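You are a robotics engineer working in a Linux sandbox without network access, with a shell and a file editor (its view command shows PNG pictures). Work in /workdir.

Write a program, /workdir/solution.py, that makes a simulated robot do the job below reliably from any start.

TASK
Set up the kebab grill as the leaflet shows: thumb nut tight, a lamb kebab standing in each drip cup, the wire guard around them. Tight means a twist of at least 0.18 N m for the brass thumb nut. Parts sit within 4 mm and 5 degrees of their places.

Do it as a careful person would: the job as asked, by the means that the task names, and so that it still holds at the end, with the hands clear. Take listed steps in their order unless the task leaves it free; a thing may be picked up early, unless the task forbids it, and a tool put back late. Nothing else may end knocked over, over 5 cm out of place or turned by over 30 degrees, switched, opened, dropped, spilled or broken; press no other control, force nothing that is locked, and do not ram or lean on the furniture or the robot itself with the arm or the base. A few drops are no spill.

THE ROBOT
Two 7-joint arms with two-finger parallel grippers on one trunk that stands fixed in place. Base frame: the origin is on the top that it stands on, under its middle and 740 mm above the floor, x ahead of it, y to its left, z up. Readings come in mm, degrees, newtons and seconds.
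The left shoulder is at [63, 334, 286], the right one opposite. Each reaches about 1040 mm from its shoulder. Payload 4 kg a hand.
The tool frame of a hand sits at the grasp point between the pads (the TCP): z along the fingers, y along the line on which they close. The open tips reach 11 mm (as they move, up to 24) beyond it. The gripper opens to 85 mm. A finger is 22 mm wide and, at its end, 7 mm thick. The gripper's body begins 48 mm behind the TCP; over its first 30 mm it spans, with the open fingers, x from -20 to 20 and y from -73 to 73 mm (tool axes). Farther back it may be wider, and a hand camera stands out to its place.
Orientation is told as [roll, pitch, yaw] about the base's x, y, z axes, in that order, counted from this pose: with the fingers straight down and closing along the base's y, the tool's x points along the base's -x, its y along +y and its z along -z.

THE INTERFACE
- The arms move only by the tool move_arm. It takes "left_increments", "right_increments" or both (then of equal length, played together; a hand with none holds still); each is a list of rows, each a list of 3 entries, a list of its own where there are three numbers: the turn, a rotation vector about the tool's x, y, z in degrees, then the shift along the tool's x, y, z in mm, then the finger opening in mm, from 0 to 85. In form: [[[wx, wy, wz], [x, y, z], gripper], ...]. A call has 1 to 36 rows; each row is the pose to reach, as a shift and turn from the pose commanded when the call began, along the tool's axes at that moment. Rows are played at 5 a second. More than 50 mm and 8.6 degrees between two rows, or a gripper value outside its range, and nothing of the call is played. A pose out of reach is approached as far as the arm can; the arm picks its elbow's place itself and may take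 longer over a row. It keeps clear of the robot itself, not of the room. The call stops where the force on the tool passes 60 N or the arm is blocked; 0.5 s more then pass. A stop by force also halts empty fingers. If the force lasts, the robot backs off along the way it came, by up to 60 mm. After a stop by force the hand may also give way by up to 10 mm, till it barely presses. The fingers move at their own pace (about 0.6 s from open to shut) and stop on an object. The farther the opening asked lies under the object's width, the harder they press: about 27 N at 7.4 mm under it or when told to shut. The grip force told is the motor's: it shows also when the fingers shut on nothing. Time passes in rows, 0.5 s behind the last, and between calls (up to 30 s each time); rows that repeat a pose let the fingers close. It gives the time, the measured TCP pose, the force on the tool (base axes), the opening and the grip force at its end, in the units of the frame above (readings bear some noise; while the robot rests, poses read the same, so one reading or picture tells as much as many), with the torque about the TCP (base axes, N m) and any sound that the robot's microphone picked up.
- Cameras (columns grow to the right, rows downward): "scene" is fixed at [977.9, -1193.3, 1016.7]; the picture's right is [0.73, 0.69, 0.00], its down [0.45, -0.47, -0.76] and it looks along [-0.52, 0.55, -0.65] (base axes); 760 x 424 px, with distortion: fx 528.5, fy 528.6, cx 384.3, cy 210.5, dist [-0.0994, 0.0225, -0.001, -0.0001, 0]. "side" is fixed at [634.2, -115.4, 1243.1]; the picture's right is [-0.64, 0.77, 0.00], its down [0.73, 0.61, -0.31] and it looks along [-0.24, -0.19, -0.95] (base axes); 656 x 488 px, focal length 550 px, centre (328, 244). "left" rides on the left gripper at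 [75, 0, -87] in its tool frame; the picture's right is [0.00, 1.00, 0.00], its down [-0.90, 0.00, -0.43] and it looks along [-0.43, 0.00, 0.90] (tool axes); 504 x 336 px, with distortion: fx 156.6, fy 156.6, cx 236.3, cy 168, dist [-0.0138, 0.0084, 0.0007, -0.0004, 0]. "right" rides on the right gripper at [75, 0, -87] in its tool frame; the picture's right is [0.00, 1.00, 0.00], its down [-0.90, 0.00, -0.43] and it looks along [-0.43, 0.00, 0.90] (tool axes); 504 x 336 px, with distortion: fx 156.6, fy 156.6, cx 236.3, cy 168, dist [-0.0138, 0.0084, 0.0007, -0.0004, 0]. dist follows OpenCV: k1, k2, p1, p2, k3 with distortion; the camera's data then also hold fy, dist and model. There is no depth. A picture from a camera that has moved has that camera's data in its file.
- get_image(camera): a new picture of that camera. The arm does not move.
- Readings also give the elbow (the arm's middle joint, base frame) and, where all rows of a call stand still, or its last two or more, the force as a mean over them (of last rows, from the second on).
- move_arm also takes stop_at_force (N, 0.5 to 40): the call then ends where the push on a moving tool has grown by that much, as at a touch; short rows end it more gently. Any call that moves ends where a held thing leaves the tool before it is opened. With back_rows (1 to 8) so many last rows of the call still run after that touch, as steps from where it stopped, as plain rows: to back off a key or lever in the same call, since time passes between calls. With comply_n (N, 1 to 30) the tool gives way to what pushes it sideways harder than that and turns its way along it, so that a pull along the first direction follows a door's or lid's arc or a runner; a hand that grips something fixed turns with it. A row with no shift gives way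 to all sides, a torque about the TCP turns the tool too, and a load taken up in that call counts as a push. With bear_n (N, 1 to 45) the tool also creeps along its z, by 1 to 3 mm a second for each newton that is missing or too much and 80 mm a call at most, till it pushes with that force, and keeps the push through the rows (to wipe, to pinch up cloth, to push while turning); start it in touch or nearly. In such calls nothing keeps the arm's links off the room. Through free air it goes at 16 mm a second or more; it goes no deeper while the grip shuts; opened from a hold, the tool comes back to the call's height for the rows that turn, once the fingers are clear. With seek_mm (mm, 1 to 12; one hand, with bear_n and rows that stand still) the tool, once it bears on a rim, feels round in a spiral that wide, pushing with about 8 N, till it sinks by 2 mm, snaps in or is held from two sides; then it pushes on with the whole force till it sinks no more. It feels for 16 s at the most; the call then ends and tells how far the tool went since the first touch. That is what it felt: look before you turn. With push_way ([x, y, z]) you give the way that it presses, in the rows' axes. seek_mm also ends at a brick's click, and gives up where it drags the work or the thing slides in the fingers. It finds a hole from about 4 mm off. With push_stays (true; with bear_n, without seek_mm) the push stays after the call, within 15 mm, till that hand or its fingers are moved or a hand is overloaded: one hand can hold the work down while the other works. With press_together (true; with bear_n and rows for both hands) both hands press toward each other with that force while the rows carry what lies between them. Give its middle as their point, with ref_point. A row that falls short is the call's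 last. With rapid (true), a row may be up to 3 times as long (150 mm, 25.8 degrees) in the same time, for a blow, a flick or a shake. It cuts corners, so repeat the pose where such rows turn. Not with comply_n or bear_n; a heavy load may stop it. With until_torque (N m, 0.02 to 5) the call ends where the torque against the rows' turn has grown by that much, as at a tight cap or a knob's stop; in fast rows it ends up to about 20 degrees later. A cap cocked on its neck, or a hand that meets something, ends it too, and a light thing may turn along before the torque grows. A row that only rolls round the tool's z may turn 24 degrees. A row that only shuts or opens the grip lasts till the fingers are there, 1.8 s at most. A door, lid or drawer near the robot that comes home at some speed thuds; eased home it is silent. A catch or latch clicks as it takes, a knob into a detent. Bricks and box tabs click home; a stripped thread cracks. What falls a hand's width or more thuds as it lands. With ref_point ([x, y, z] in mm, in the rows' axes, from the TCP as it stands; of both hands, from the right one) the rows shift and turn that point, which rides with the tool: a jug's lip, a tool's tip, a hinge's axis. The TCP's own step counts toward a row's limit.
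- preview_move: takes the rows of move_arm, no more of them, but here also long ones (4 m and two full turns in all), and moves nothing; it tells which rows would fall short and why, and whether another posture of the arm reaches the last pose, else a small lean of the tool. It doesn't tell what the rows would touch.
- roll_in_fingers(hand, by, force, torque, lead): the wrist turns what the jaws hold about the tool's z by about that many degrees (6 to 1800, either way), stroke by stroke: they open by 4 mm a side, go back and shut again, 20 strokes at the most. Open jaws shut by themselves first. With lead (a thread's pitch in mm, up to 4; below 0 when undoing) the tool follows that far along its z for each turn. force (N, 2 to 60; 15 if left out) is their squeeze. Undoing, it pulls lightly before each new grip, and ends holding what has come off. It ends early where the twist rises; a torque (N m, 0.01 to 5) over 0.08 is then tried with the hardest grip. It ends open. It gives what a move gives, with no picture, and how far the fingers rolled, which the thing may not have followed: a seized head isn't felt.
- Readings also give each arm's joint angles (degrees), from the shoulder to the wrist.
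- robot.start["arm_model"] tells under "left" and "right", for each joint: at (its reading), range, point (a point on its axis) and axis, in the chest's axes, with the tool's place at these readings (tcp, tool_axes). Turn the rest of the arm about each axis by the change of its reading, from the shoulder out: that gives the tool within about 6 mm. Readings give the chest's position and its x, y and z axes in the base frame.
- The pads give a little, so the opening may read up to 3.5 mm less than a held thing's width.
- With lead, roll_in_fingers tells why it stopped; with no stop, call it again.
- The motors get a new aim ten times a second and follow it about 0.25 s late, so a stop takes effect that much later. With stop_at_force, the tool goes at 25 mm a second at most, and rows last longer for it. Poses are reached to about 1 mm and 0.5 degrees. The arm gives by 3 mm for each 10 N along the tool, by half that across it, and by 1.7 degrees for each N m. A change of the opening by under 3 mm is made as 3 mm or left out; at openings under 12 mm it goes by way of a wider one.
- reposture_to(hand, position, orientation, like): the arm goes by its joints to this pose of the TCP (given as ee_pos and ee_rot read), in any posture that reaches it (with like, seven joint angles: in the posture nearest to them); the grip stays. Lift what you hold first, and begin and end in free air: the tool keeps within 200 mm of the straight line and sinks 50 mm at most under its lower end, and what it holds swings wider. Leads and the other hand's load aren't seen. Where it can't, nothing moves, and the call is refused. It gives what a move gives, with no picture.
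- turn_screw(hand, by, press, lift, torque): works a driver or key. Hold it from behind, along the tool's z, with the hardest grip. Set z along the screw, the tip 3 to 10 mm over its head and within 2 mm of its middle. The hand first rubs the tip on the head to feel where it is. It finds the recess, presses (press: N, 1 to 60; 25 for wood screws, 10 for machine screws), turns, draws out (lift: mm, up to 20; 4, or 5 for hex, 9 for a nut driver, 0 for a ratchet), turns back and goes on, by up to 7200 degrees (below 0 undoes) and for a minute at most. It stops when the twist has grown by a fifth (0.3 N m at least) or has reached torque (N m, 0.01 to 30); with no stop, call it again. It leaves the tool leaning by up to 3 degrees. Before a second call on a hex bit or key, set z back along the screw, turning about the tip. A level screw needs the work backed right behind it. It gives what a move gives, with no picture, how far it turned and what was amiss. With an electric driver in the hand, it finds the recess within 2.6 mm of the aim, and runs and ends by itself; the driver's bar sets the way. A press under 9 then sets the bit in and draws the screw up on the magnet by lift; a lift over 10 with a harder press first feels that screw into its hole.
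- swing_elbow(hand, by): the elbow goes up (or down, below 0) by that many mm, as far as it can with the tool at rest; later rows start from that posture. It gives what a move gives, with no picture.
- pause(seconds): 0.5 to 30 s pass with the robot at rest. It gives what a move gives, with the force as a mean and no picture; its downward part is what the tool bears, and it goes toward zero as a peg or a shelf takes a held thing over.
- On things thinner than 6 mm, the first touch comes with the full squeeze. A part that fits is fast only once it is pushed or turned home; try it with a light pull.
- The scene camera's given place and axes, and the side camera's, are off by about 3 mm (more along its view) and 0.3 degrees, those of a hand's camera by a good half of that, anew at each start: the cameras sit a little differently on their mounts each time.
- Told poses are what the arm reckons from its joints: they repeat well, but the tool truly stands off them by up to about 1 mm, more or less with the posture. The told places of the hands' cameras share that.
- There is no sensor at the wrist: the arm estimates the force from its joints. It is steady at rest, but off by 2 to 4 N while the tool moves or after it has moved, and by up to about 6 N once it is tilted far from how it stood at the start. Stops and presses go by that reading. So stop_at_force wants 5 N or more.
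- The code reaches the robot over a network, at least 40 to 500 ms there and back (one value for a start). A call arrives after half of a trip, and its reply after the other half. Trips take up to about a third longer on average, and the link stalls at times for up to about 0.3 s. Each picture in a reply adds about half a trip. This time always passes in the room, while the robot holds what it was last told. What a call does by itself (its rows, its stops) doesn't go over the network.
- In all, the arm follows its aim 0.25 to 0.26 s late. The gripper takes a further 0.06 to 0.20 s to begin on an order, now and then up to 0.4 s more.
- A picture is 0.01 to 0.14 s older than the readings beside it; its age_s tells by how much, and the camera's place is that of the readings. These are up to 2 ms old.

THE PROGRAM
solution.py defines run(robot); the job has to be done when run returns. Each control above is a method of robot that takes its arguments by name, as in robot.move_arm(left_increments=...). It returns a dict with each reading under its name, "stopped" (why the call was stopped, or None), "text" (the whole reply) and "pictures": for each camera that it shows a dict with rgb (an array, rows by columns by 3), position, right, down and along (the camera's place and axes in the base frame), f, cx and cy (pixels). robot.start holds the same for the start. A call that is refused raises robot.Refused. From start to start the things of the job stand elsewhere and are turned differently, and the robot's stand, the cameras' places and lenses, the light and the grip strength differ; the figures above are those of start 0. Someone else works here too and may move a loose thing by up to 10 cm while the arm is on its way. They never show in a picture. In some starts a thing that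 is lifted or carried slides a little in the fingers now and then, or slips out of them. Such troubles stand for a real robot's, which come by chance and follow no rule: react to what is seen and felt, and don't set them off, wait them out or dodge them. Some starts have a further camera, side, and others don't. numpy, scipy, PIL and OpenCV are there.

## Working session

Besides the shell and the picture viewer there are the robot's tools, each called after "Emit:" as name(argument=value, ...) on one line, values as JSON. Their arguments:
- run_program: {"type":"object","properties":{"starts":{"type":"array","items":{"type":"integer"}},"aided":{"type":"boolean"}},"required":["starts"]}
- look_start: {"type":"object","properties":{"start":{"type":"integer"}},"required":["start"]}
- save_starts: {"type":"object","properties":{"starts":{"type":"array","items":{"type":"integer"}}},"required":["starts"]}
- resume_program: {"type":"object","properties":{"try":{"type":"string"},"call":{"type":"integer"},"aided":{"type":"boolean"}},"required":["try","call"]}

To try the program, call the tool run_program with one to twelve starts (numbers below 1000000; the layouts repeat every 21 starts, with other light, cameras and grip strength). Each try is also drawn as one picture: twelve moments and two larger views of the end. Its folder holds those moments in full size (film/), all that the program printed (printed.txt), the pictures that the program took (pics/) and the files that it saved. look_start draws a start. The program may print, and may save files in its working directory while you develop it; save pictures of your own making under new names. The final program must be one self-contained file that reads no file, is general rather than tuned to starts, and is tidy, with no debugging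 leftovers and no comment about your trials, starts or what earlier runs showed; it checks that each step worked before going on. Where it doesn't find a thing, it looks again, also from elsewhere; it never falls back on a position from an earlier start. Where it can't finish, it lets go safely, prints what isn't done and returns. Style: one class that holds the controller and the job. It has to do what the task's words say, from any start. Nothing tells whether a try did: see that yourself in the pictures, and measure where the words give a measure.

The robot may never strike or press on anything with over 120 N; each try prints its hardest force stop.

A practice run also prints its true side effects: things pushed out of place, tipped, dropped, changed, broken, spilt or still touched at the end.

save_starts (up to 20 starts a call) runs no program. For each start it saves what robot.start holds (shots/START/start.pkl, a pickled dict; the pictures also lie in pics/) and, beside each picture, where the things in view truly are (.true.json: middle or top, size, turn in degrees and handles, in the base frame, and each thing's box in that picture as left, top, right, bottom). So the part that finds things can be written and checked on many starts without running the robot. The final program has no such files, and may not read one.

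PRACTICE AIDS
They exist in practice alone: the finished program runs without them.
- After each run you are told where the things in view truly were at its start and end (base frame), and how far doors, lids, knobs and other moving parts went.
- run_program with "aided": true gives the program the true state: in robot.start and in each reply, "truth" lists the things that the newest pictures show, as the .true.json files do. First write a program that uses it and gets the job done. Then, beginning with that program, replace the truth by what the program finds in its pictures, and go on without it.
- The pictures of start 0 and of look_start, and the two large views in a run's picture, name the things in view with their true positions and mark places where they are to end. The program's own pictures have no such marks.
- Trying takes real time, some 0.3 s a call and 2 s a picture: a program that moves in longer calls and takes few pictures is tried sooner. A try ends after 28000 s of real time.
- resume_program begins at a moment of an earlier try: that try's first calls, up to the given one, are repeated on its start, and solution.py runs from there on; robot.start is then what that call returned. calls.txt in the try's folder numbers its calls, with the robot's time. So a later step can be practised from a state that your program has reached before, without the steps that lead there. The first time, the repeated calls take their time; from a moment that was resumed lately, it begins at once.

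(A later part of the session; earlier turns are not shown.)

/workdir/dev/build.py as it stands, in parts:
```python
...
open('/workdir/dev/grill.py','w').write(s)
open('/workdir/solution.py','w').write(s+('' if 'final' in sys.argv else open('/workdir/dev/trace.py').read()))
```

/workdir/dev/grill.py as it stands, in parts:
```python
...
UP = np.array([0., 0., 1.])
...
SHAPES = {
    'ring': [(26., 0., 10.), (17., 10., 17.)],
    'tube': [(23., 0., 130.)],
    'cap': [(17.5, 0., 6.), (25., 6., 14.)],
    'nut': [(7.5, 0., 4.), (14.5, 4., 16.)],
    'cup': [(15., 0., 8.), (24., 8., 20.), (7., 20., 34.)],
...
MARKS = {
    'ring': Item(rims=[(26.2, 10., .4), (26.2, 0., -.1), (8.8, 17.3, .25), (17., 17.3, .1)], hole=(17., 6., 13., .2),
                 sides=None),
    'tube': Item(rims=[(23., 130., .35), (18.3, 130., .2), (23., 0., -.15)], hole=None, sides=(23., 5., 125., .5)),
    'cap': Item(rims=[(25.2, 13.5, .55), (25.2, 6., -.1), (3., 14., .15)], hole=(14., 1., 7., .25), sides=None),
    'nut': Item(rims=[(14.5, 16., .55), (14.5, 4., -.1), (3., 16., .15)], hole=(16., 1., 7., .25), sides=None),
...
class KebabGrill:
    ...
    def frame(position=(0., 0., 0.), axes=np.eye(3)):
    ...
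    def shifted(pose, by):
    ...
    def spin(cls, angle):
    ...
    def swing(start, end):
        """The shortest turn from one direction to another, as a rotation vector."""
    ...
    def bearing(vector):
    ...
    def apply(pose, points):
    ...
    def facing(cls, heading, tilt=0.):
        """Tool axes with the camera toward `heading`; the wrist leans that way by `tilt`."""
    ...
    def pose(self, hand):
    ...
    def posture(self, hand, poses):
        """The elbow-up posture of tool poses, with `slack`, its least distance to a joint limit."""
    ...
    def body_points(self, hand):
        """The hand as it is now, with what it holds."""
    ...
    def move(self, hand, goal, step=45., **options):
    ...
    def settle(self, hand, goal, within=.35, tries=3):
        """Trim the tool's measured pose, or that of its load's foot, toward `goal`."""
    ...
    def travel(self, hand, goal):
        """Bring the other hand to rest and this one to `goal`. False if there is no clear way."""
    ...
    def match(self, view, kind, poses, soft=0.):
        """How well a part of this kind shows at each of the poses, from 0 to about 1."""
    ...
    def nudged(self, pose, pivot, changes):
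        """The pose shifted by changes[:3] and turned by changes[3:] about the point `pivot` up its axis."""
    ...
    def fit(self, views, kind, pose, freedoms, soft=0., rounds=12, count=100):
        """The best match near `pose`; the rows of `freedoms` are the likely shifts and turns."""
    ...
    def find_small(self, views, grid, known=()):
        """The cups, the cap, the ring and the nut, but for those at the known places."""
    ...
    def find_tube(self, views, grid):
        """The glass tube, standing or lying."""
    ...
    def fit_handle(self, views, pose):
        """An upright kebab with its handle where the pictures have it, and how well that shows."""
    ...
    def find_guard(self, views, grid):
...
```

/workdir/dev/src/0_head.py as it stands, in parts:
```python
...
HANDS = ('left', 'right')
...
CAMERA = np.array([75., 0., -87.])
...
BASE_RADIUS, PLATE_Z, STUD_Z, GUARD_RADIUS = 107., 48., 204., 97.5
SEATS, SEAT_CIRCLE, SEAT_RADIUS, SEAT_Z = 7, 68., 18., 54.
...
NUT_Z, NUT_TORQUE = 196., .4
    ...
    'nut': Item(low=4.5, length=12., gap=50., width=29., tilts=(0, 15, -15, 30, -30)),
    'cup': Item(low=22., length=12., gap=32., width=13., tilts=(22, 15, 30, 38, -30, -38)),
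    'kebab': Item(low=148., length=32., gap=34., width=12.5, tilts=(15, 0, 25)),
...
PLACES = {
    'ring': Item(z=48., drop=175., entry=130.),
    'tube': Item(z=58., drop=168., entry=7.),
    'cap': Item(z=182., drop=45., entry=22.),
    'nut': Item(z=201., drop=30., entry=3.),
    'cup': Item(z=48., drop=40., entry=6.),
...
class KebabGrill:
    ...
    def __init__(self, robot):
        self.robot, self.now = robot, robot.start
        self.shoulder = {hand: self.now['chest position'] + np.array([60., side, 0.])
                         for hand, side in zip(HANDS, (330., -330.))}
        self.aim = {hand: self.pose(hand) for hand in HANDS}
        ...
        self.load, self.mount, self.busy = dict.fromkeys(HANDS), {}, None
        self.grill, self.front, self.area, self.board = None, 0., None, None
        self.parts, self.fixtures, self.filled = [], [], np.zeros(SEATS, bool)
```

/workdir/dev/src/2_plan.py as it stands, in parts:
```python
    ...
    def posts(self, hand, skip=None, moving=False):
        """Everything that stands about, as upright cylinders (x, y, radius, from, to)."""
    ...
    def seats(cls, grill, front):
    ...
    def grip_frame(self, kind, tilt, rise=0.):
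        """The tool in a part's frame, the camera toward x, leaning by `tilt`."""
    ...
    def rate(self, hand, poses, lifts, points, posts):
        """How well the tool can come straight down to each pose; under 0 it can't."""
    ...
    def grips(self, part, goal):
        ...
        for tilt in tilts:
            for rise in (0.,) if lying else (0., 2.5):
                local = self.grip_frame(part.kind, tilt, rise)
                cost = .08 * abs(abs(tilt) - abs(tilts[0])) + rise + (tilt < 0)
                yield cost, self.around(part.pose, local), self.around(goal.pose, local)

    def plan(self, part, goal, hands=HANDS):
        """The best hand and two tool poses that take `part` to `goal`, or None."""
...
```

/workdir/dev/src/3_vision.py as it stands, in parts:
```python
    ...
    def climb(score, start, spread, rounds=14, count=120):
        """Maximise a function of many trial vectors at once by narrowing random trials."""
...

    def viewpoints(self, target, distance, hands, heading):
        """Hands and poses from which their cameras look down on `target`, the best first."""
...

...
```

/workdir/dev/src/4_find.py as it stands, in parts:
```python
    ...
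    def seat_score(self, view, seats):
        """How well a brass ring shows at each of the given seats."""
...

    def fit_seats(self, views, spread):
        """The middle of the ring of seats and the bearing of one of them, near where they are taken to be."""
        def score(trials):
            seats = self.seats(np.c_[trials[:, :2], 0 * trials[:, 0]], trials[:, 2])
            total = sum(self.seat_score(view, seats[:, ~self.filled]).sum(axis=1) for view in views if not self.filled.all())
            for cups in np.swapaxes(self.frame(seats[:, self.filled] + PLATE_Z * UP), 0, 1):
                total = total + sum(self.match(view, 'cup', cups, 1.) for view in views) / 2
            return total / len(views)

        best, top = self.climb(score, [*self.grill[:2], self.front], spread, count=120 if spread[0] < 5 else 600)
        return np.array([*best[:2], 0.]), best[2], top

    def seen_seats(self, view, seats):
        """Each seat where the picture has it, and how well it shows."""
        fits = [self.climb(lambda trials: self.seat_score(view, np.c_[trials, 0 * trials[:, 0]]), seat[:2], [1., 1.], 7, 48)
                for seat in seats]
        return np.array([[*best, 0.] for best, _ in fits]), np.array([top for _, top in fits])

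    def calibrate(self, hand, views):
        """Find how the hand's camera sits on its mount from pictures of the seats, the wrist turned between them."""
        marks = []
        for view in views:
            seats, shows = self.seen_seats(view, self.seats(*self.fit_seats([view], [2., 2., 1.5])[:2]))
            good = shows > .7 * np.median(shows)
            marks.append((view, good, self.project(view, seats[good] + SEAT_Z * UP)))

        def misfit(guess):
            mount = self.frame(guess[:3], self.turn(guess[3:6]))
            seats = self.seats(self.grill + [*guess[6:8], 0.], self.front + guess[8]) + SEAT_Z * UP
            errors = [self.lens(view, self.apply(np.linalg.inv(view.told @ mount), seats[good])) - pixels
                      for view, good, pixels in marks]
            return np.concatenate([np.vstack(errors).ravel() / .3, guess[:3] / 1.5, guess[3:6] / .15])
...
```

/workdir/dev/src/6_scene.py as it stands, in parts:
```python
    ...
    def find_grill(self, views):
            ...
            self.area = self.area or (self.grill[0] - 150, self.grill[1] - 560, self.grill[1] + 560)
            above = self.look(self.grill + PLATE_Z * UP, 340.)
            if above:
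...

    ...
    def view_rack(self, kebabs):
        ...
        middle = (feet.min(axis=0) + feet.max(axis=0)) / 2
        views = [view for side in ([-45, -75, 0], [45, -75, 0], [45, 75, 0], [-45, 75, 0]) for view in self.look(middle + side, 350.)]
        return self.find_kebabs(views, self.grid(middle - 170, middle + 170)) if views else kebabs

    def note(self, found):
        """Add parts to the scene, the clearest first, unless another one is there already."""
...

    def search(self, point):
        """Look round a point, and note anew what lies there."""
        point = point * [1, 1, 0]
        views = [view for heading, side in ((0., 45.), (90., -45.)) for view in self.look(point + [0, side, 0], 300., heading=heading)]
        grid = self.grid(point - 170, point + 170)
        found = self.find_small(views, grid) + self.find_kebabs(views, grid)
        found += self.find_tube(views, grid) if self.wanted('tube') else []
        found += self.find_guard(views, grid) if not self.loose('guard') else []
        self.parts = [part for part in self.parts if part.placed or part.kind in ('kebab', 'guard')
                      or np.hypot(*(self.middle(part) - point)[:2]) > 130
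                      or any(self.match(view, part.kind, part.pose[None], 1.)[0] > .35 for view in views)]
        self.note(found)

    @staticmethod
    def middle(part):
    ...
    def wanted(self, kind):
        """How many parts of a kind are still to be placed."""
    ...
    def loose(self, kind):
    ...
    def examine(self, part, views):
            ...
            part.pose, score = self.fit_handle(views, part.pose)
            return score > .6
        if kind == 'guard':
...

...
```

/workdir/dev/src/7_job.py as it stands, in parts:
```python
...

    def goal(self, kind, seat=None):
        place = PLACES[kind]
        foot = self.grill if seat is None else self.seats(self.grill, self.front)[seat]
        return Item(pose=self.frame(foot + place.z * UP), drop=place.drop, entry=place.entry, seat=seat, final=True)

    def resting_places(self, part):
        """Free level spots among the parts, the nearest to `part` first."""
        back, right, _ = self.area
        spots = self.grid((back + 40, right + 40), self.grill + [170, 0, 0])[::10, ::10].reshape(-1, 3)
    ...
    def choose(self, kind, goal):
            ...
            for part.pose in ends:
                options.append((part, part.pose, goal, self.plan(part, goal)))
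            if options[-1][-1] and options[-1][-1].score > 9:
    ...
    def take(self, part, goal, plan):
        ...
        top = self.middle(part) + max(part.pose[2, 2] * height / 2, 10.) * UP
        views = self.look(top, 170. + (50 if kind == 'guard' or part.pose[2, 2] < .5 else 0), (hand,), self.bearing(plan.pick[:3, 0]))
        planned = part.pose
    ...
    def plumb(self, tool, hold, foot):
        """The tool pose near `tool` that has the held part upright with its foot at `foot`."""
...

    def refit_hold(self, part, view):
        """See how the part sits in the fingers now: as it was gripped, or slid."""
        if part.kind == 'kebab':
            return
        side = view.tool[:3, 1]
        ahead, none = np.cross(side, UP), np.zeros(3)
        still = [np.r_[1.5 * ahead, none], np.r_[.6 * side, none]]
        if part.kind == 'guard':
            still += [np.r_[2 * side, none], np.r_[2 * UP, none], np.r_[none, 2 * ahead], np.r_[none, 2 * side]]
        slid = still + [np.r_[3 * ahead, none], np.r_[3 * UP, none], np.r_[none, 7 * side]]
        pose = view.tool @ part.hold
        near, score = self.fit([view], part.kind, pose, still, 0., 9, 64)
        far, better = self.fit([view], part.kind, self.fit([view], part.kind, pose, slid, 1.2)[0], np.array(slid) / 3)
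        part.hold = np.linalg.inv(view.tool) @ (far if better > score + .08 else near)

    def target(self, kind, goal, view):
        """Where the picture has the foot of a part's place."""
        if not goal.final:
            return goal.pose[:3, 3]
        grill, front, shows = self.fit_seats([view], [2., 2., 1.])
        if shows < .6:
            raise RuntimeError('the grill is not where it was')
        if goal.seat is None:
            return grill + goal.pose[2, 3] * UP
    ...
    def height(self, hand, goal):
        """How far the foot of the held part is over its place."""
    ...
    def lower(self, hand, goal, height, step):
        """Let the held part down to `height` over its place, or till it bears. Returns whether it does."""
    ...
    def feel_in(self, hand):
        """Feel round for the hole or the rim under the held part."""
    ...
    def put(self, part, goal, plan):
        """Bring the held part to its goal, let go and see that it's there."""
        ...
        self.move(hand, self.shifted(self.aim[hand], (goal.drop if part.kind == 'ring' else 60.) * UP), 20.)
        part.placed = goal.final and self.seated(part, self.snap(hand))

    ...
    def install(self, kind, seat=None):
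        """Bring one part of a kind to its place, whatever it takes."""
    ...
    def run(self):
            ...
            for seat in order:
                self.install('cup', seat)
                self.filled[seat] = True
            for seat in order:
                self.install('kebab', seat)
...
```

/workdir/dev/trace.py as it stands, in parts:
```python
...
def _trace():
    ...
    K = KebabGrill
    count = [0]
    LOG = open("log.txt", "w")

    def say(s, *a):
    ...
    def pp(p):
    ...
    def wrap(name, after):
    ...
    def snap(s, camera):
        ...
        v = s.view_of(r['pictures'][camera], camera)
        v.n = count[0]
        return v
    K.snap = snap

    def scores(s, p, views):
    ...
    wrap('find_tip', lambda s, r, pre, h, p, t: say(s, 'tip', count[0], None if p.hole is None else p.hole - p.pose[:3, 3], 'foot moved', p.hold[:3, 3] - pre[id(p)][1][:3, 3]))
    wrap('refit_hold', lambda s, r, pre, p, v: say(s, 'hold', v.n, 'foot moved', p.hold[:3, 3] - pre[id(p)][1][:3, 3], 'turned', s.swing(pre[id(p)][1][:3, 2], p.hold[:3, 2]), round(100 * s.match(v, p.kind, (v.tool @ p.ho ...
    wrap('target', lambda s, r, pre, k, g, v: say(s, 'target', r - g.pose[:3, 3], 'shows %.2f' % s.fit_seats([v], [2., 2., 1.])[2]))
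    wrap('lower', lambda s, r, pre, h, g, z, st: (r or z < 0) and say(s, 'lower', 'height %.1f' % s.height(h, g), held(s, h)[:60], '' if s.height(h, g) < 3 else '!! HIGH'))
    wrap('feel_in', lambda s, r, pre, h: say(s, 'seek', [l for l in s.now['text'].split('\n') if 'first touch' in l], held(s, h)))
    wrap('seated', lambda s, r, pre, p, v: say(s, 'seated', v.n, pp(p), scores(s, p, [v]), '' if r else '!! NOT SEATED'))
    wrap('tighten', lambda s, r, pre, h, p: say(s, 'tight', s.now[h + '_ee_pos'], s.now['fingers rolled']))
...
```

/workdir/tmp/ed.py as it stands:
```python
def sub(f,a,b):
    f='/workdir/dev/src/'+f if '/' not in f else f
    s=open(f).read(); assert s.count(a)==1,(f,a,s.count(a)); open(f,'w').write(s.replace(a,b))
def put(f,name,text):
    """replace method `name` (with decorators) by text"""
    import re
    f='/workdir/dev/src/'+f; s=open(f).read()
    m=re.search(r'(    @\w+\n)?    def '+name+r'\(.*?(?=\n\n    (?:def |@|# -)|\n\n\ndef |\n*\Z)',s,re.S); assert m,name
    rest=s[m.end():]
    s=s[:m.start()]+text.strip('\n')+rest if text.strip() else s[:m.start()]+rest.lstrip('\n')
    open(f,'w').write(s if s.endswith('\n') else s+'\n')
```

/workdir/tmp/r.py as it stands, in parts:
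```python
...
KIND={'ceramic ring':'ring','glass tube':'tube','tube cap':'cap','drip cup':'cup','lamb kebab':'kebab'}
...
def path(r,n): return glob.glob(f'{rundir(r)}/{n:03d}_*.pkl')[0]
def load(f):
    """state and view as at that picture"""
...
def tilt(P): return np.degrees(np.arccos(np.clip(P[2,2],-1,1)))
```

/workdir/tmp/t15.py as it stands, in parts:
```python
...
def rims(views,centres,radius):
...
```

View /workdir/tmp/a.png

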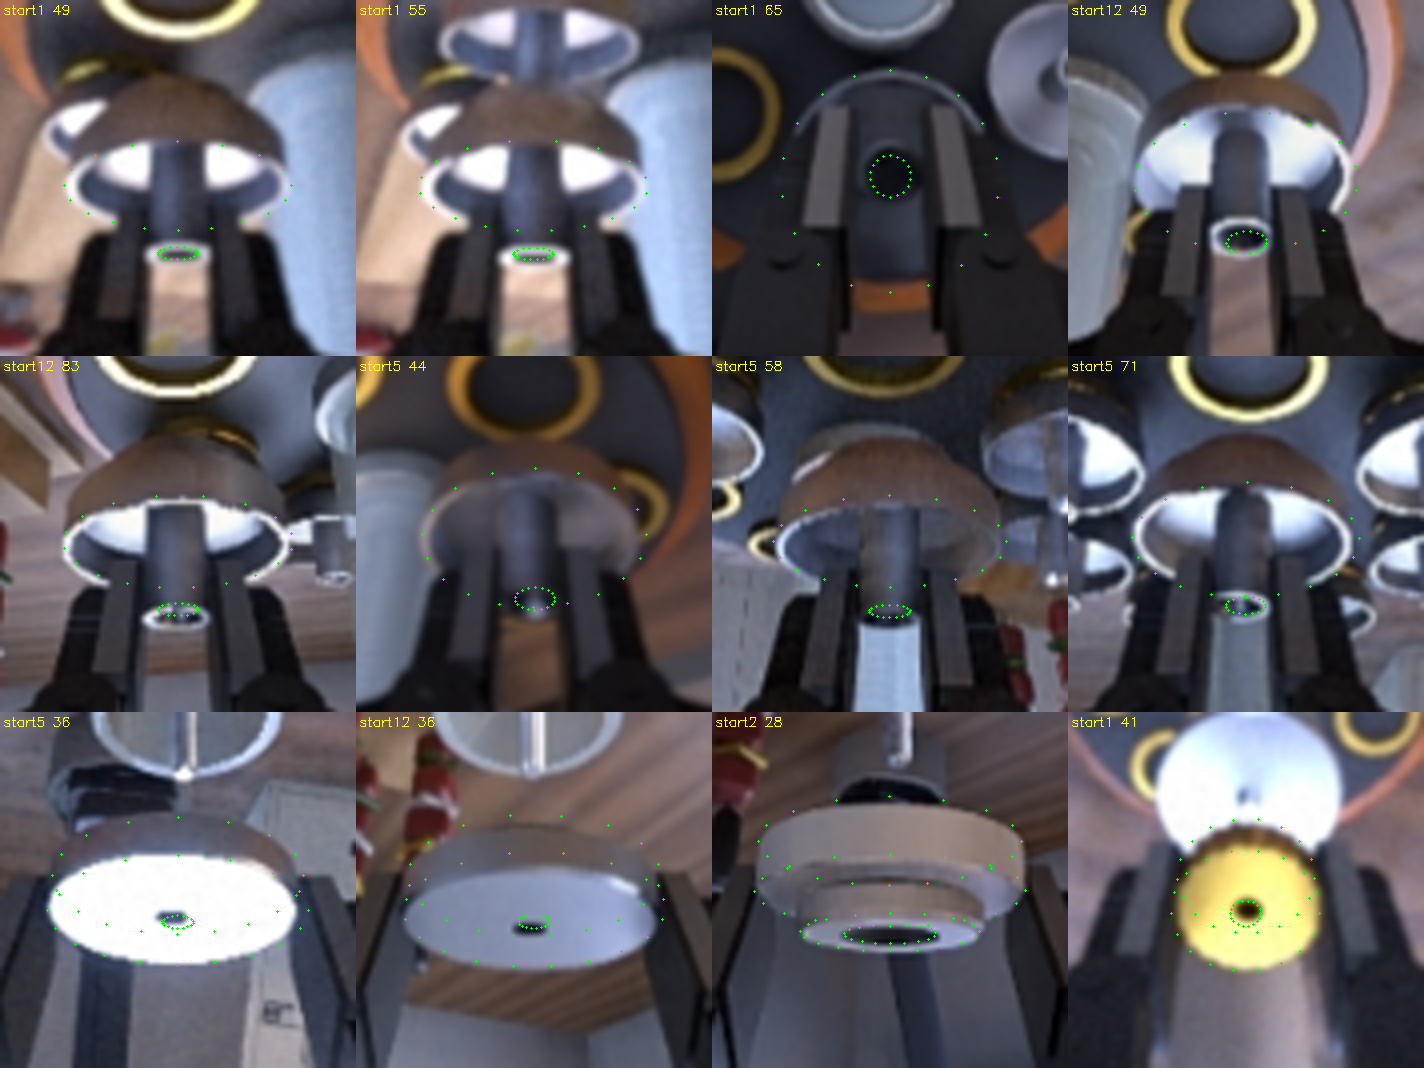

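```bash
cd /workdir/tmp && cat > t37.py <<'E'
from r import *
rows=[]
for run in sys.argv[1:]:
  for d in sorted(glob.glob(f'/workdir/runs/{run}_start*')):
    last=0
    for f in sorted(glob.glob(d+'/*_insert_*.pkl')):
        n=int(f.split('/')[-1][:3]); first=n!=last+1; last=n
        if not first: continue
        A,v=load(f); p=A.load[v.camera]
        if p.kind in('nut','guard','kebab'): continue
        H=SHAPES[p.kind][-1][2]; pre=v.tool@p.hold
        T=[t for t in v.truth if KIND.get(t['name'])==p.kind and np.linalg.norm(t['centre']-(pre[:3,3]+pre[:3,2]*H/2))<15]
        if not T: continue
        side=v.tool[:3,1]; R=np.array([np.cross(side,UP),side,UP]); R[0]*=np.sign(R[0]@v.tool[:3,0])
        e=lambda P:R@(P[:3,3]+P[:3,2]*H/2-T[0]['centre'])
        ray=A.apply(pre,UP[None]*MARKS[p.kind].rims[0][1])[0]-v.pose[:3,3]; ray/=np.linalg.norm(ray); perp=np.cross(side,ray); z=np.zeros(3)
        out=[]
        for fr in ([np.r_[2*perp,z],np.r_[.5*side,z]],[np.r_[2*perp,z],np.r_[.5*side,z],np.r_[z,2*side]]):
            P,s=A.fit([v],p.kind,A.fit([v],p.kind,pre,fr,1.,8,64)[0],np.array(fr)/2,0.,8,64); out.append((P,s))
        lean=np.degrees(np.arcsin(v.tool[2,0]))
        print(d[-7:],n,p.kind,v.camera[0],'lean %3.0f'%-lean,'pre',e(pre),'%.2f'%A.match(v,p.kind,pre[None])[0],*[f'| {e(P)} {tilt(P):.0f} {s:.2f}' for P,s in out],'tilt',T[0]['tilt'])
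        rows.append(np.r_[e(pre),e(out[0][0]),e(out[1][0])])
np.set_printoptions(precision=2); print(np.sqrt(np.mean(np.minimum(np.square(rows),9),0)))
E
python t37.py 022 023 2>&1 | cut -c1-190
```

```text
_start1 24 ring r lean  40 pre [ 0.9 -0.   0.6] 0.43 | [ 1.1 -0.2 -0.1] 0 0.56 | [ 1.2 -0.2 -0.2] 2 0.59 tilt 0
_start1 28 tube r lean   0 pre [ 5.7 -0.5 -0.1] 0.20 | [ 4.8 -0.9  0.8] 0 0.27 | [ 0.3 -0.4  0.1] 5 0.53 tilt 5
_start1 32 cap r lean  15 pre [ 1.7 -0.5  0.3] 0.61 | [1.5 0.3 0.6] 0 0.68 | [1.4 0.3 0.5] 1 0.69 tilt 0
_start0 28 ring r lean  44 pre [-0.2 -0.3 -0.2] 0.51 | [-0.2 -0.4 -0.2] 0 0.51 | [-0.2 -0.3 -0.3] 1 0.52 tilt 0
_start0 32 tube r lean  -0 pre [-1.6  0.1 -0.4] 0.42 | [-1.4 -0.6 -0.7] 0 0.47 | [-1.3 -0.6 -0.7] 0 0.47 tilt 1
_start0 40 cap r lean  30 pre [-0.5  0.1  0.2] 0.57 | [-0.7 -0.3  0.6] 0 0.63 | [-0.8 -0.3  0.5] 1 0.65 tilt 0
_start1 28 ring r lean  40 pre [ 0.6 -0.2  0.5] 0.39 | [ 0.8 -0.3 -0.3] 0 0.56 | [ 0.8 -0.3 -0.4] 1 0.58 tilt 0
_start1 33 tube r lean  -0 pre [ 0.1 -1.   0. ] 0.52 | [ 0.3 -0.9 -0.1] 0 0.52 | [ 0.2 -0.9 -0.1] 0 0.52 tilt 0
_start1 37 cap r lean  15 pre [ 0.8 -0.3  0. ] 0.59 | [0.7 0.8 0.2] 0 0.67 | [0.6 0.8 0.2] 1 0.68 tilt 0
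_start1 49 cup r lean  38 pre [ 0.4  0.6 -1.1] 0.24 | [ 0.3  0.7 -0.8] 0 0.25 | [ 1.3  0.9 -2.6] 4 0.31 tilt 0
_start1 55 cup r lean  38 pre [ 1.1  0.7 -0.9] 0.20 | [ 0.8  0.9 -0.2] 0 0.27 | [0.4 0.9 0.4] 3 0.30 tilt 0
_start1 60 cup r lean  38 pre [ 0.5  1.1 -0.3] 0.23 | [ 0.5  0.9 -0.4] 0 0.24 | [ 1.4  1.  -2.1] 4 0.31 tilt 0
_start1 65 cup l lean -38 pre [-0.5 -0.4  0.5] 0.24 | [ 0.3 -0.6  0.5] 0 0.32 | [ 0.4 -0.6  0.5] 0 0.32 tilt 0
_start1 70 cup l lean -38 pre [-0.9  0.   0.2] 0.24 | [-0.1 -0.4  0.2] 0 0.33 | [-0.2 -0.3  0.2] 1 0.33 tilt 0
_start1 75 cup l lean -37 pre [-0.8 -0.   0.1] 0.22 | [-0.1 -0.1  0.1] 0 0.26 | [-0.3 -0.   0.1] 2 0.28 tilt 0
_start1 80 cup l lean -38 pre [-1.   0.4 -0.7] 0.17 | [ 0.2 -0.  -0.7] 0 0.29 | [ 0.   0.  -0.7] 2 0.30 tilt 1
_start1 85 cup l lean -38 pre [-1.   0.4  0.4] 0.15 | [0.1 0.  0.4] 0 0.27 | [-0.1  0.1  0.4] 2 0.29 tilt 0
start12 24 ring l lean  40 pre [ 1.8 -0.2 -0.1] 0.52 | [ 1.7 -1.   0.2] 0 0.59 | [ 1.8 -0.9  0.1] 2 0.62 tilt 0
start12 28 tube r lean -65 pre [-0.4  1.5 -3.3] 0.21 | [ 0.1  0.4 -3.1] 0 0.40 | [ 0.6  0.3 -3.1] 0 0.41 tilt 180
start12 31 tube l lean  15 pre [ -0.7  -0.8 -10.6] 0.15 | [-5.4 -1.4 -2.9] 0 0.35 | [-5.6 -1.3 -2.9] 0 0.35 tilt 179
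start12 36 cap l lean  30 pre [-0.1 -0.8 -1.2] 0.26 | [-0.7 -1.2  0.2] 0 0.62 | [-0.5 -1.   0.2] 1 0.65 tilt 3
start12 49 cup l lean  22 pre [-0.8 -0.8  0.2] 0.21 | [-0.1 -1.3 -0.7] 0 0.41 | [-0.2 -1.2 -0.6] 1 0.42 tilt 1
start12 58 cup l lean  22 pre [ 1.3 -0.1  0. ] 0.32 | [ 1.  -0.2  0.4] 0 0.38 | [ 0.9 -0.3  0.5] 1 0.38 tilt 1
start12 62 cup l lean  22 pre [1.9 0.1 0.7] 0.13 | [1.1 0.3 1.8] 0 0.36 | [1.3 0.3 1.6] 2 0.37 tilt 0
start12 66 cup l lean  21 pre [ 0.9  0.1 -0.7] 0.18 | [0.2 0.4 0.2] 0 0.41 | [0.  0.3 0.3] 1 0.42 tilt 1
start12 79 cup l lean  38 pre [ 1.5  0.7 -0.2] 0.10 | [ 1.1 -0.3  0.7] 0 0.24 | [ 1.3 -0.3  0.6] 3 0.27 tilt 1
start12 83 cup l lean  39 pre [ 0.6 -0.7 -2. ] 0.22 | [-0.  -0.9 -0.5] 1 0.27 | [-0.4 -0.9 -0.2] 5 0.30 tilt 2
_start2 28 ring r lean  40 pre [-0.3  0.3 -0.8] 0.50 | [-0.5  0.3 -0.3] 0 0.61 | [-0.4  0.3 -0.3] 1 0.63 tilt 1
_start3 28 ring r lean  40 pre [-0.7 -0.2 -0.5] 0.54 | [-0.7  0.6 -0.3] 0 0.60 | [-0.7  0.6 -0.3] 1 0.62 tilt 0
_start3 32 tube r lean  15 pre [-1.9  0.4 -0.1] 0.47 | [-1.9  1.1 -0. ] 0 0.52 | [-1.6  1.1  0. ] 0 0.53 tilt 0
_start3 36 cap l lean  15 pre [-0.3  0.2  0.6] 0.54 | [ 0.3  0.6 -0.2] 0 0.71 | [ 0.2  0.7 -0.2] 1 0.73 tilt 0
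_start5 28 ring r lean  40 pre [-0.6 -0.1  0.5] 0.54 | [-0.6 -0.4  0.6] 0 0.55 | [-0.6 -0.3  0.6] 1 0.57 tilt 0
_start5 32 tube r lean  -0 pre [-0.4 -0.6  0.5] 0.30 | [-0.8 -1.1  0.9] 0 0.39 | [-1.5 -1.1  0.8] 1 0.39 tilt 0
_start5 36 cap l lean  30 pre [1.7 0.  2.1] 0.51 | [ 1.9 -0.9  1.5] 0 0.68 | [ 1.9 -0.9  1.5] 0 0.68 tilt 2
_start5 44 cup r lean  22 pre [0.6 0.4 0.2] 0.05 | [-0.8 -0.5  2.1] 0 0.19 | [-0.7 -0.7  1.7] 4 0.22 tilt 0
_start5 49 cup r lean  22 pre [-0.5 -0.5  0.5] 0.28 | [-1.  -0.9  1.2] 0 0.40 | [-1.1 -0.9  1.2] 0 0.40 tilt 0
_start5 58 cup l lean  38 pre [-0.4  0.4 -0.5] 0.09 | [-1.   0.   0.8] 0 0.21 | [-1.2 -0.   1. ] 1 0.22 tilt 0
_start5 63 cup r lean  22 pre [-1.  -0.2  0.1] 0.29 | [-1.3 -0.4  0.6] 0 0.38 | [-1.5 -0.4  0.7] 2 0.39 tilt 0
_start5 67 cup l lean  22 pre [1.5 0.  0.6] 0.09 | [ 0.6 -0.9  1.8] 0 0.35 | [ 0.3 -0.9  2.1] 1 0.36 tilt 0
_start5 71 cup l lean  30 pre [ 2.4 -0.7  1.7] 0.20 | [ 2.2 -2.1  2. ] 0 0.33 | [ 2.3 -2.1  1.9] 1 0.33 tilt 2
[1.14 0.53 0.98 1.14 0.77 1.04 1.1  0.75 1.14]
```

```bash
cd /workdir/tmp && cat > e1.py <<'E'
from ed import *
sub('0_head.py',"tilts=(22, 15, 30, 38, -30, -38)","tilts=(22, 15, 30, 38, 46, 54, -30, -38)")
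sub('0_head.py',"self.parts, self.fixtures, self.filled = [], [], np.zeros(SEATS, bool)","self.parts, self.fixtures, self.cups = [], [], {}")
sub('2_plan.py',"for rise in (0.,) if lying else (0., 2.5):\n                local = self.grip_frame(part.kind, tilt, rise)\n                cost = .08 * abs(abs(tilt) - abs(tilts[0])) + rise + (tilt < 0)",
 "for rise in (12.,) if lying else (0., 2.5):\n                local = self.grip_frame(part.kind, tilt, rise)\n                cost = .08 * abs(abs(tilt) - abs(tilts[0])) + rise * (not lying) + (tilt < 0)")
put('3_vision.py','viewpoints','''
    def viewpoints(self, target, distance, hands, heading, slant):
        """Hands and poses from which their cameras look down on `target`, the best first."""
        headings, tilts, rays = (grid.ravel() for grid in np.meshgrid(
            np.arange(0., 360., 15.), [-25., -10., 5., 20., 35.], [0., 12., 22.]))
        axes = self.facing(headings, tilts)
        ray = (axes @ np.c_[-np.sin(np.radians(rays)), 0 * rays, np.cos(np.radians(rays))][..., None])[..., 0]
        poses = self.frame(target - distance * ray - axes @ CAMERA, axes)
        cost = .3 * abs(np.degrees(np.arccos(np.clip(-ray[:, 2], -1, 1))) - slant) + .1 * abs(rays - 12) + .03 * abs(tilts)
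        if heading is not None:
            cost += .15 * abs(self.wrap(headings - heading, 180.))
        spots = []
        for hand in hands:
            score = self.rate(hand, self.shifted(poses, -15 * UP), [0.], self.body_points(hand), self.posts(hand))
            roll = abs(self.posture(hand, poses).roll - self.posture(hand, self.aim[hand]).roll)
            merit = score - cost - .015 * roll + 3 * (hand == self.busy)
            spots += [Item(merit=merit[index], hand=hand, pose=poses[index]) for index in np.flatnonzero(score > 0)]
        return sorted(spots, key=lambda spot: -spot.merit)
''')
put('3_vision.py','look','''
    def look(self, target, distance, hands=HANDS, heading=None, slant=0.):
        """A list with a picture of `target` from a hand's camera; empty if no hand gets there."""
        for spot in self.viewpoints(target, distance, hands, heading, slant)[:20:4]:
            if self.travel(spot.hand, spot.pose):
                return [self.snap(spot.hand)]
        return []
''')
put('4_find.py','fit_seats','''
    def fit_seats(self, views, spread):
        """The middle of the ring of seats and the bearing of one of them, near where they are taken to be."""
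        free = [seat for seat in range(SEATS) if seat not in self.cups]
        base = np.linalg.inv(self.frame(self.grill, self.spin(self.front)))

        def score(trials):
            grills, fronts = self.grill + trials * [1, 1, 0], self.front + trials[:, 2]
            total = -.01 * ((trials / spread) ** 2).sum(axis=1)
            for view in views:
                if free:
                    total += self.seat_score(view, self.seats(grills, fronts)[:, free]).sum(axis=1) / len(views)
                for cup in self.cups.values():
                    total += self.match(view, 'cup', self.frame(grills, self.spin(fronts)) @ base @ cup.pose, .7) / len(views)
            return total

        best, top = self.climb(score, np.zeros(3), spread, 12, 80 if spread[0] < 5 else 400)
        return self.grill + best * [1, 1, 0], self.front + best[2], top

    def track(self, views):
        """Follow the base and what is on it, for it is light and easily pushed. Returns how well it shows."""
        grill, front, shows = self.fit_seats(views, [2., 2., 1.])
        if shows < 1.5:
            grill, front, shows = max((grill, front, shows + .3), self.fit_seats(views, [12., 12., 8.]), key=lambda fit: fit[2])
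        if shows > 1.:
            change = self.frame(grill, self.spin(front)) @ np.linalg.inv(self.frame(self.grill, self.spin(self.front)))
            for part in self.parts:
                part.pose = change @ part.pose if part.placed else part.pose
            self.grill, self.front = grill, front
        return shows
''')
sub('6_scene.py',"above = self.look(self.grill + PLATE_Z * UP, 340.)","above = self.look(self.grill + PLATE_Z * UP, 340., heading=0.)")
sub('6_scene.py',"self.look(middle + side, 350.)]","self.look(middle + side, 350., heading=0.)]")
put('6_scene.py','search','''
    def search(self, point):
        """Look round a point, and note anew what lies there."""
        point = point * [1, 1, 0]
        views = [view for heading, side in ((0., 45.), (90., -45.)) for view in self.look(point + [0, side, 0], 300., heading=heading)]
        grid = self.grid(point - 170, point + 170)
        found = self.find_small(views, grid)
        found += self.find_tube(views, grid) if self.wanted('tube') else []
        found += self.find_guard(views, grid) if not self.loose('guard') else []
        self.parts = [part for part in self.parts if part.placed or part.kind in ('kebab', 'guard')
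                      or np.hypot(*(self.middle(part) - point)[:2]) > 130
                      or any(self.match(view, part.kind, part.pose[None], 1.)[0] > .35 for view in views)]
        self.note(found)
''')
sub('6_scene.py',"return score > .6","return score > .45")
put('7_job.py','goal','''
    def goal(self, kind, seat=None):
        place = PLACES[kind]
        foot = self.grill if seat is None else self.seats(self.grill, self.front)[seat]
        if kind == 'kebab':
            foot = self.cups[seat].pose[:3, 3] * [1, 1, 0]
        return Item(pose=self.frame(foot + place.z * UP), drop=place.drop, entry=place.entry, seat=seat, final=True)
''')
sub('7_job.py',"options.append((part, part.pose, goal, self.plan(part, goal)))","options.append((part, part.pose, goal, self.plan(part, goal) if len(ends) == 1 else None))")
sub('7_job.py',"(hand,), self.bearing(plan.pick[:3, 0]))","(hand,), self.bearing(plan.pick[:3, 0]),\n                          20. * (kind == 'kebab'))")
put('7_job.py','refit_hold','''
    def refit_hold(self, part, view):
        """See how the part sits in the fingers now; the picture tells little along its line of sight."""
        if part.kind == 'kebab':
            return
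        pose, side, none = view.tool @ part.hold, view.tool[:3, 1], np.zeros(3)
        ray = pose[:3, 3] + MARKS[part.kind].rims[0][1] * pose[:3, 2] - view.pose[:3, 3]
        across = np.cross(side, ray / np.linalg.norm(ray))
        shifts = [np.r_[2.5 * across, none], np.r_[.5 * side, none]]
        turns = shifts + [np.r_[none, 5 * side]]
        if part.kind == 'guard':
            turns = np.diag([2., 2., 2., 2., 2., 1.])
        (shifted, score), (turned, better) = (
            self.fit([view], part.kind, self.fit([view], part.kind, pose, freedoms, 1., 8)[0], np.array(freedoms) / 2, 0., 8)
            for freedoms in (shifts, turns))
        doubt = 0. if part.kind in ('tube', 'guard') else .1
        part.hold = np.linalg.inv(view.tool) @ (turned if better > score + doubt else shifted)
''')
put('7_job.py','target','''
    def target(self, kind, goal, view):
        """Where the picture has the foot of a part's place."""
        if not goal.final:
            return goal.pose[:3, 3]
        self.track([view])
        return self.goal(kind, goal.seat).pose[:3, 3]
''')
put('7_job.py','insert','''
    def touch(self, hand, goal, pose):
        """Bring the held part over the tool pose `pose` and let it down. Returns its height then."""
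        over = self.shifted(pose, max(self.height(hand, goal), goal.entry + 7) * UP)
        self.move(hand, self.shifted(self.aim[hand], (over[2, 3] - self.aim[hand][2, 3]) * UP), 10.)
        self.move(hand, over, 10.)
        self.settle(hand, over, 1.)
        if self.height(hand, goal) < goal.entry + 9 or not self.lower(hand, goal, goal.entry + 7, 10.):
            self.settle(hand, self.shifted(pose, (goal.entry + 7) * UP))
            self.lower(hand, goal, -8., 2.5 if goal.entry > 50 else 1.4)
        return self.height(hand, goal)

    def insert(self, hand, part, goal):
        """Aim the held part by a picture and let it down. Returns whether it went all the way."""
        for _ in range(3):
            view = self.snap(hand)
            self.refit_hold(part, view)
            pose = self.plumb(self.aim[hand], part.hold, self.target(part.kind, goal, view))
            depth = 3.
            if part.kind == 'nut' and goal.final:
                depth = self.touch(hand, goal, self.shifted(pose, 4.5 * pose[:3, 1])) - 1.4
            if self.touch(hand, goal, pose) > depth and goal.final:
                self.feel_in(hand)
                self.lower(hand, goal, -8., 2.5 if goal.entry > 50 else 1.4)
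            if self.height(hand, goal) < depth:
                return True
            self.move(hand, self.shifted(self.aim[hand], 18 * UP), 10.)
        return False
''')
sub('7_job.py',"part.placed = goal.final and self.seated(part, self.snap(hand))","part.placed = goal.final and self.seated(part, goal)\n        if part.placed and part.kind == 'cup':\n            self.cups[goal.seat] = part")
put('7_job.py','seated','''
    def seated(self, part, goal):
        """Whether a look from above shows the part in its place."""
        kind = part.kind
        top = goal.pose[:3, 3] + SHAPES[kind][-1][2] * UP
        views = self.look(top, 260. if kind in ('ring', 'cup') else 200., slant=20. * (kind == 'kebab'))
        if not views:
            return True
        self.track(views)
        place = self.goal(kind, goal.seat).pose
        if kind == 'kebab':
            handle, score = self.fit_handle(views, place)
            part.pose = self.nudged(place, 0., np.r_[0., 0., 0., self.swing(UP, (handle[:3, 3] - place[:3, 3]) / 180 + UP)])
            return score > .3
        place[2, 3] = NUT_Z if kind == 'nut' else place[2, 3]
        part.pose, score = self.fit(views, kind, place, np.eye(6)[:2] * 1.5, .7, 8, 48)
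        return score > .3 and np.linalg.norm(part.pose[:3, 3] - place[:3, 3]) < 4.5
''')
sub('7_job.py',"                self.install('cup', seat)\n                self.filled[seat] = True\n","                self.install('cup', seat)\n")
sub('/workdir/dev/trace.py',"say(s, 'target', r - g.pose[:3, 3], 'shows %.2f' % s.fit_seats([v], [2., 2., 1.])[2]))","say(s, 'target', r - g.pose[:3, 3]))\n    wrap('track', lambda s, r, pre, v: say(s, 'track', v[0].n, s.grill, '%.1f shows %.2f' % (s.front, r)))")
sub('/workdir/dev/trace.py',"lambda s, r, pre, p, v: say(s, 'seated', v.n, pp(p), scores(s, p, [v]), '' if r else '!! NOT SEATED'))","lambda s, r, pre, p, g: say(s, 'seated', count[0], pp(p), p.pose[:3, 3] - s.goal(p.kind, g.seat).pose[:3, 3], scores(s, p, [last[0]]), '' if r else '!! NOT SEATED'))")
sub('/workdir/dev/trace.py',"        v.n = count[0]\n","        v.n = count[0]\n        last[0] = v\n")
sub('/workdir/dev/trace.py',"    count = [0]\n","    count, last = [0], [None]\n")
E
python e1.py && grep -n "filled" ../dev/src/*; python ../dev/build.py && python -c "import sys; sys.path.insert(0,'/workdir'); import solution"; rm -f log.txt
```

```text
(no output)
```

Emit:
run_program(starts=[1,5,12,4], aided=true)

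```text
start 1: the program crashed; ended at 513 s after 179 calls; force stops 0; side effects: none; picture: runs/024_start1/film.png
truly, at the start (base frame, mm): orange grill base middle [295.0, -300.0, 102.0], turned 90.0 degrees; ceramic ring middle [194.0, -484.0, 9.0], turned -20.0 degrees; glass tube middle [186.0, -611.0, 65.0], turned 93.0 degrees; tube cap middle [282.0, -503.0, 17.0], turned 93.0 degrees; drip cup middle [400.0, -792.0, 17.0], turned 35.0 degrees; lamb kebab middle [433.0, -129.0, 100.0], turned 90.0 degrees; drip cup middle [463.0, -644.0, 27.0], turned -145.0 degrees; lamb kebab middle [373.0, -132.0, 100.0], turned 140.0 degrees; drip cup middle [425.0, -553.0, 27.0], turned 90.0 degrees; lamb kebab middle [313.0, -129.0, 100.0], turned -170.0 degrees; drip cup middle [487.0, -486.0, 18.0], turned 163.0 degrees; lamb kebab middle [257.0, -133.0, 100.0], turned -120.0 degrees; drip cup middle [296.0, -703.0, 27.0], turned 84.0 degrees; lamb kebab middle [407.0, -81.0, 100.0], turned -70.0 degrees; drip cup middle [246.0, -794.0, 17.0], turned -96.0 degrees; lamb kebab middle [347.0, -77.0, 100.0], turned -20.0 degrees
truly, at the end (base frame, mm): orange grill base middle [295.0, -299.0, 102.0], turned 89.0 degrees; ceramic ring middle [295.0, -300.0, 56.0], turned -80.0 degrees; glass tube middle [295.0, -301.0, 123.0], turned -54.0 degrees; tube cap middle [295.0, -300.0, 189.0], turned 122.0 degrees; drip cup middle [400.0, -792.0, 17.0], turned 35.0 degrees; lamb kebab middle [433.0, -129.0, 100.0], turned 90.0 degrees; drip cup middle [463.0, -644.0, 27.0], turned -145.0 degrees; lamb kebab middle [373.0, -132.0, 100.0], turned 140.0 degrees; drip cup middle [425.0, -553.0, 27.0], turned 90.0 degrees; lamb kebab middle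 [313.0, -129.0, 100.0], turned -170.0 degrees; drip cup middle [487.0, -486.0, 18.0], turned 163.0 degrees; lamb kebab middle [257.0, -133.0, 100.0], turned -120.0 degrees; drip cup middle [296.0, -703.0, 27.0], turned 84.0 degrees; lamb kebab middle [407.0, -81.0, 100.0], turned -70.0 degrees; drip cup middle [246.0, -794.0, 17.0], turned -96.0 degrees; lamb kebab middle [347.0, -77.0, 100.0], turned -20.0 degrees
Not done: 1 nut, 7 cup, 7 kebab, 1 guard (the nut is not in its place: the right hand was stopped on its way: it fell short)
Traceback (most recent call last):
  File "solution.py", line 1437, in run
    KebabGrill(robot).run()
    ~~~~~~~~~~~~~~~~~~~~~^^
  File "solution.py", line 1460, in new
    r = old(s, *a, **k)
  File "solution.py", line 1433, in run
    self.rest(hand)
    ~~~~~~~~~^^^^^^
  File "solution.py", line 407, in rest
    return np.linalg.norm(self.aim[hand][:3, 3] - goal[:3, 3]) < 30 or self.follow(hand, goal)
                                                                       ~~~~~~~~~~~^^^^^^^^^^^^
  File "solution.py", line 1460, in new
    r = old(s, *a, **k)
  File "solution.py", line 425, in follow
    raise RuntimeError(f'the {hand} hand was stopped on its way: {stopped}')
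RuntimeError: the right hand was stopped on its way: it fell short

start 5: the program ran to its end; ended at 1123 s after 442 calls; force stops 0; side effects: none; picture: runs/024_start5/film.png
truly, at the start (base frame, mm): orange grill base middle [245.0, 0.0, 102.0], turned 90.0 degrees; ceramic ring middle [215.0, -179.0, 19.0], turned 90.0 degrees; glass tube middle [274.0, -487.0, 65.0], turned -142.0 degrees; tube cap middle [152.0, -268.0, 9.0], turned 178.0 degrees; drip cup middle [401.0, -390.0, 27.0], turned -177.0 degrees; lamb kebab middle [383.0, 171.0, 100.0], turned 90.0 degrees; drip cup middle [372.0, -493.0, 17.0], turned 128.0 degrees; lamb kebab middle [323.0, 168.0, 100.0], turned 140.0 degrees; drip cup middle [375.0, -253.0, 27.0], turned 90.0 degrees; lamb kebab middle [263.0, 171.0, 100.0], turned -170.0 degrees; drip cup middle [436.0, -151.0, 21.0], turned -103.0 degrees; lamb kebab middle [207.0, 167.0, 100.0], turned -120.0 degrees; drip cup middle [279.0, -397.0, 27.0], turned 94.0 degrees; lamb kebab middle [357.0, 219.0, 100.0], turned -70.0 degrees; drip cup middle [176.0, -341.0, 27.0], turned -175.0 degrees; lamb kebab middle [297.0, 223.0, 100.0], turned -20.0 degrees
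truly, at the end (base frame, mm): orange grill base middle [244.0, 3.0, 102.0], turned 78.0 degrees; ceramic ring middle [244.0, 3.0, 56.0], turned -101.0 degrees; glass tube middle [244.0, 3.0, 123.0], turned -24.0 degrees; tube cap middle [244.0, 3.0, 189.0], turned 164.0 degrees; drip cup middle [401.0, -390.0, 27.0], turned -177.0 degrees; lamb kebab middle [383.0, 171.0, 100.0], turned 90.0 degrees; drip cup middle [372.0, -493.0, 17.0], turned 128.0 degrees; lamb kebab middle [323.0, 168.0, 100.0], turned 140.0 degrees; drip cup middle [375.0, -253.0, 27.0], turned 90.0 degrees; lamb kebab middle [263.0, 171.0, 100.0], turned -170.0 degrees; drip cup middle [436.0, -151.0, 21.0], turned -103.0 degrees; lamb kebab middle [207.0, 167.0, 100.0], turned -120.0 degrees; drip cup middle [279.0, -397.0, 27.0], turned 94.0 degrees; lamb kebab middle [357.0, 219.0, 100.0], turned -70.0 degrees; drip cup middle [176.0, -341.0, 27.0], turned -175.0 degrees; lamb kebab middle [297.0, 223.0, 100.0], turned -20.0 degrees
Not done: 1 nut, 7 cup, 7 kebab, 1 guard (the nut is not in its place: the nut slipped out)

start 12: the program ran to its end; ended at 1452 s after 787 calls; force stops 0; side effects: kebab2 broken; kebab3 broken; kebab6 broken; picture: runs/024_start12/film.png
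truly, at the start (base frame, mm): orange grill base middle [245.0, 600.0, 102.0], turned 90.0 degrees; ceramic ring middle [215.0, 421.0, 19.0], turned 90.0 degrees; glass tube middle [242.0, 56.0, 22.0], turned 180.0 degrees; tube cap middle [176.0, 334.0, 17.0], turned -160.0 degrees; drip cup middle [351.0, 197.0, 27.0], turned 145.0 degrees; lamb kebab middle [383.0, 771.0, 100.0], turned 90.0 degrees; drip cup middle [375.0, 273.0, 27.0], turned 90.0 degrees; lamb kebab middle [323.0, 768.0, 100.0], turned 140.0 degrees; drip cup middle [375.0, 347.0, 27.0], turned 90.0 degrees; lamb kebab middle [263.0, 771.0, 100.0], turned -170.0 degrees; drip cup middle [437.0, 369.0, 18.0], turned -15.0 degrees; lamb kebab middle [207.0, 767.0, 100.0], turned -120.0 degrees; drip cup middle [328.0, 127.0, 17.0], turned -170.0 degrees; lamb kebab middle [357.0, 819.0, 100.0], turned -70.0 degrees; drip cup middle [295.0, 273.0, 27.0], turned 90.0 degrees; lamb kebab middle [297.0, 823.0, 100.0], turned -20.0 degrees
truly, at the end (base frame, mm): orange grill base middle [245.0, 600.0, 102.0], turned 90.0 degrees; ceramic ring middle [245.0, 600.0, 56.0], turned 51.0 degrees; glass tube middle [245.0, 600.0, 123.0], turned 25.0 degrees; tube cap middle [244.0, 600.0, 189.0], turned 111.0 degrees; drip cup middle [184.0, 569.0, 65.0], turned 10.0 degrees; lamb kebab middle [226.0, 666.0, 148.0], turned -31.0 degrees; drip cup middle [288.0, 653.0, 65.0], turned 159.0 degrees; lamb kebab middle [317.0, 597.0, 148.0], turned 121.0 degrees; drip cup middle [231.0, 667.0, 65.0], turned -170.0 degrees; lamb kebab middle [293.0, 660.0, 148.0], turned 160.0 degrees; drip cup middle [313.0, 601.0, 65.0], turned 16.0 degrees; lamb kebab middle [223.0, 536.0, 148.0], turned -67.0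 degrees; drip cup middle [231.0, 533.0, 65.0], turned -130.0 degrees; lamb kebab middle [185.0, 574.0, 148.0], turned 91.0 degrees; drip cup middle [185.0, 629.0, 65.0], turned -130.0 degrees; lamb kebab middle [183.0, 635.0, 148.0], turned 99.0 degrees
Not done: 1 guard (the guard is not in its place: the guard does not go into its place)

start 4: the program ran to its end; ended at 1324 s after 739 calls; force stops 0; side effects: none; picture: runs/024_start4/film.png
truly, at the start (base frame, mm): orange grill base middle [343.0, -292.0, 102.0], turned 94.0 degrees; ceramic ring middle [315.0, -479.0, 19.0], turned 90.0 degrees; glass tube middle [244.0, -732.0, 65.0], turned -50.0 degrees; tube cap middle [242.0, -498.0, 7.0], turned 178.0 degrees; drip cup middle [526.0, -753.0, 22.0], turned -82.0 degrees; lamb kebab middle [483.0, -129.0, 100.0], turned 90.0 degrees; drip cup middle [451.0, -764.0, 17.0], turned -137.0 degrees; lamb kebab middle [423.0, -132.0, 100.0], turned 140.0 degrees; drip cup middle [537.0, -564.0, 18.0], turned 19.0 degrees; lamb kebab middle [363.0, -129.0, 100.0], turned -170.0 degrees; drip cup middle [551.0, -452.0, 17.0], turned -176.0 degrees; lamb kebab middle [307.0, -133.0, 100.0], turned -120.0 degrees; drip cup middle [362.0, -729.0, 27.0], turned -120.0 degrees; lamb kebab middle [457.0, -81.0, 100.0], turned -70.0 degrees; drip cup middle [446.0, -649.0, 27.0], turned -11.0 degrees; lamb kebab middle [397.0, -77.0, 100.0], turned -20.0 degrees
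truly, at the end (base frame, mm): orange grill base middle [390.0, -286.0, 102.0], turned 85.0 degrees; ceramic ring middle [391.0, -287.0, 56.0], turned 110.0 degrees; glass tube middle [391.0, -288.0, 123.0], turned -89.0 degrees; tube cap middle [391.0, -287.0, 189.0], turned -171.0 degrees; drip cup middle [456.0, -292.0, 66.0], turned 171.0 degrees; lamb kebab middle [509.0, -279.0, 123.0], turned -10.0 degrees; drip cup middle [365.0, -319.0, 75.0], turned 87.0 degrees; lamb kebab middle [443.0, -250.0, 104.0], turned -151.0 degrees; drip cup middle [441.0, -347.0, 74.0], turned -43.0 degrees; lamb kebab middle [449.0, -298.0, 148.0], turned -81.0 degrees; drip cup middle [461.0, -231.0, 75.0], turned 108.0 degrees; lamb kebab middle [457.0, -320.0, 99.0], turned 83.0 degrees; drip cup middle [359.0, -239.0, 75.0], turned 71.0 degrees; lamb kebab middle [391.0, -245.0, 122.0], turned -110.0 degrees; drip cup middle [386.0, -196.0, 77.0], turned -158.0 degrees; lamb kebab middle [439.0, -262.0, 80.0], turned 81.0 degrees
Not done: 1 guard (the guard is not in its place: the left hand was stopped on its way: stopped in row 8 (left hand): the arm was blocked (upper arm on something outside); the commanded pose is now the measured one)
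```

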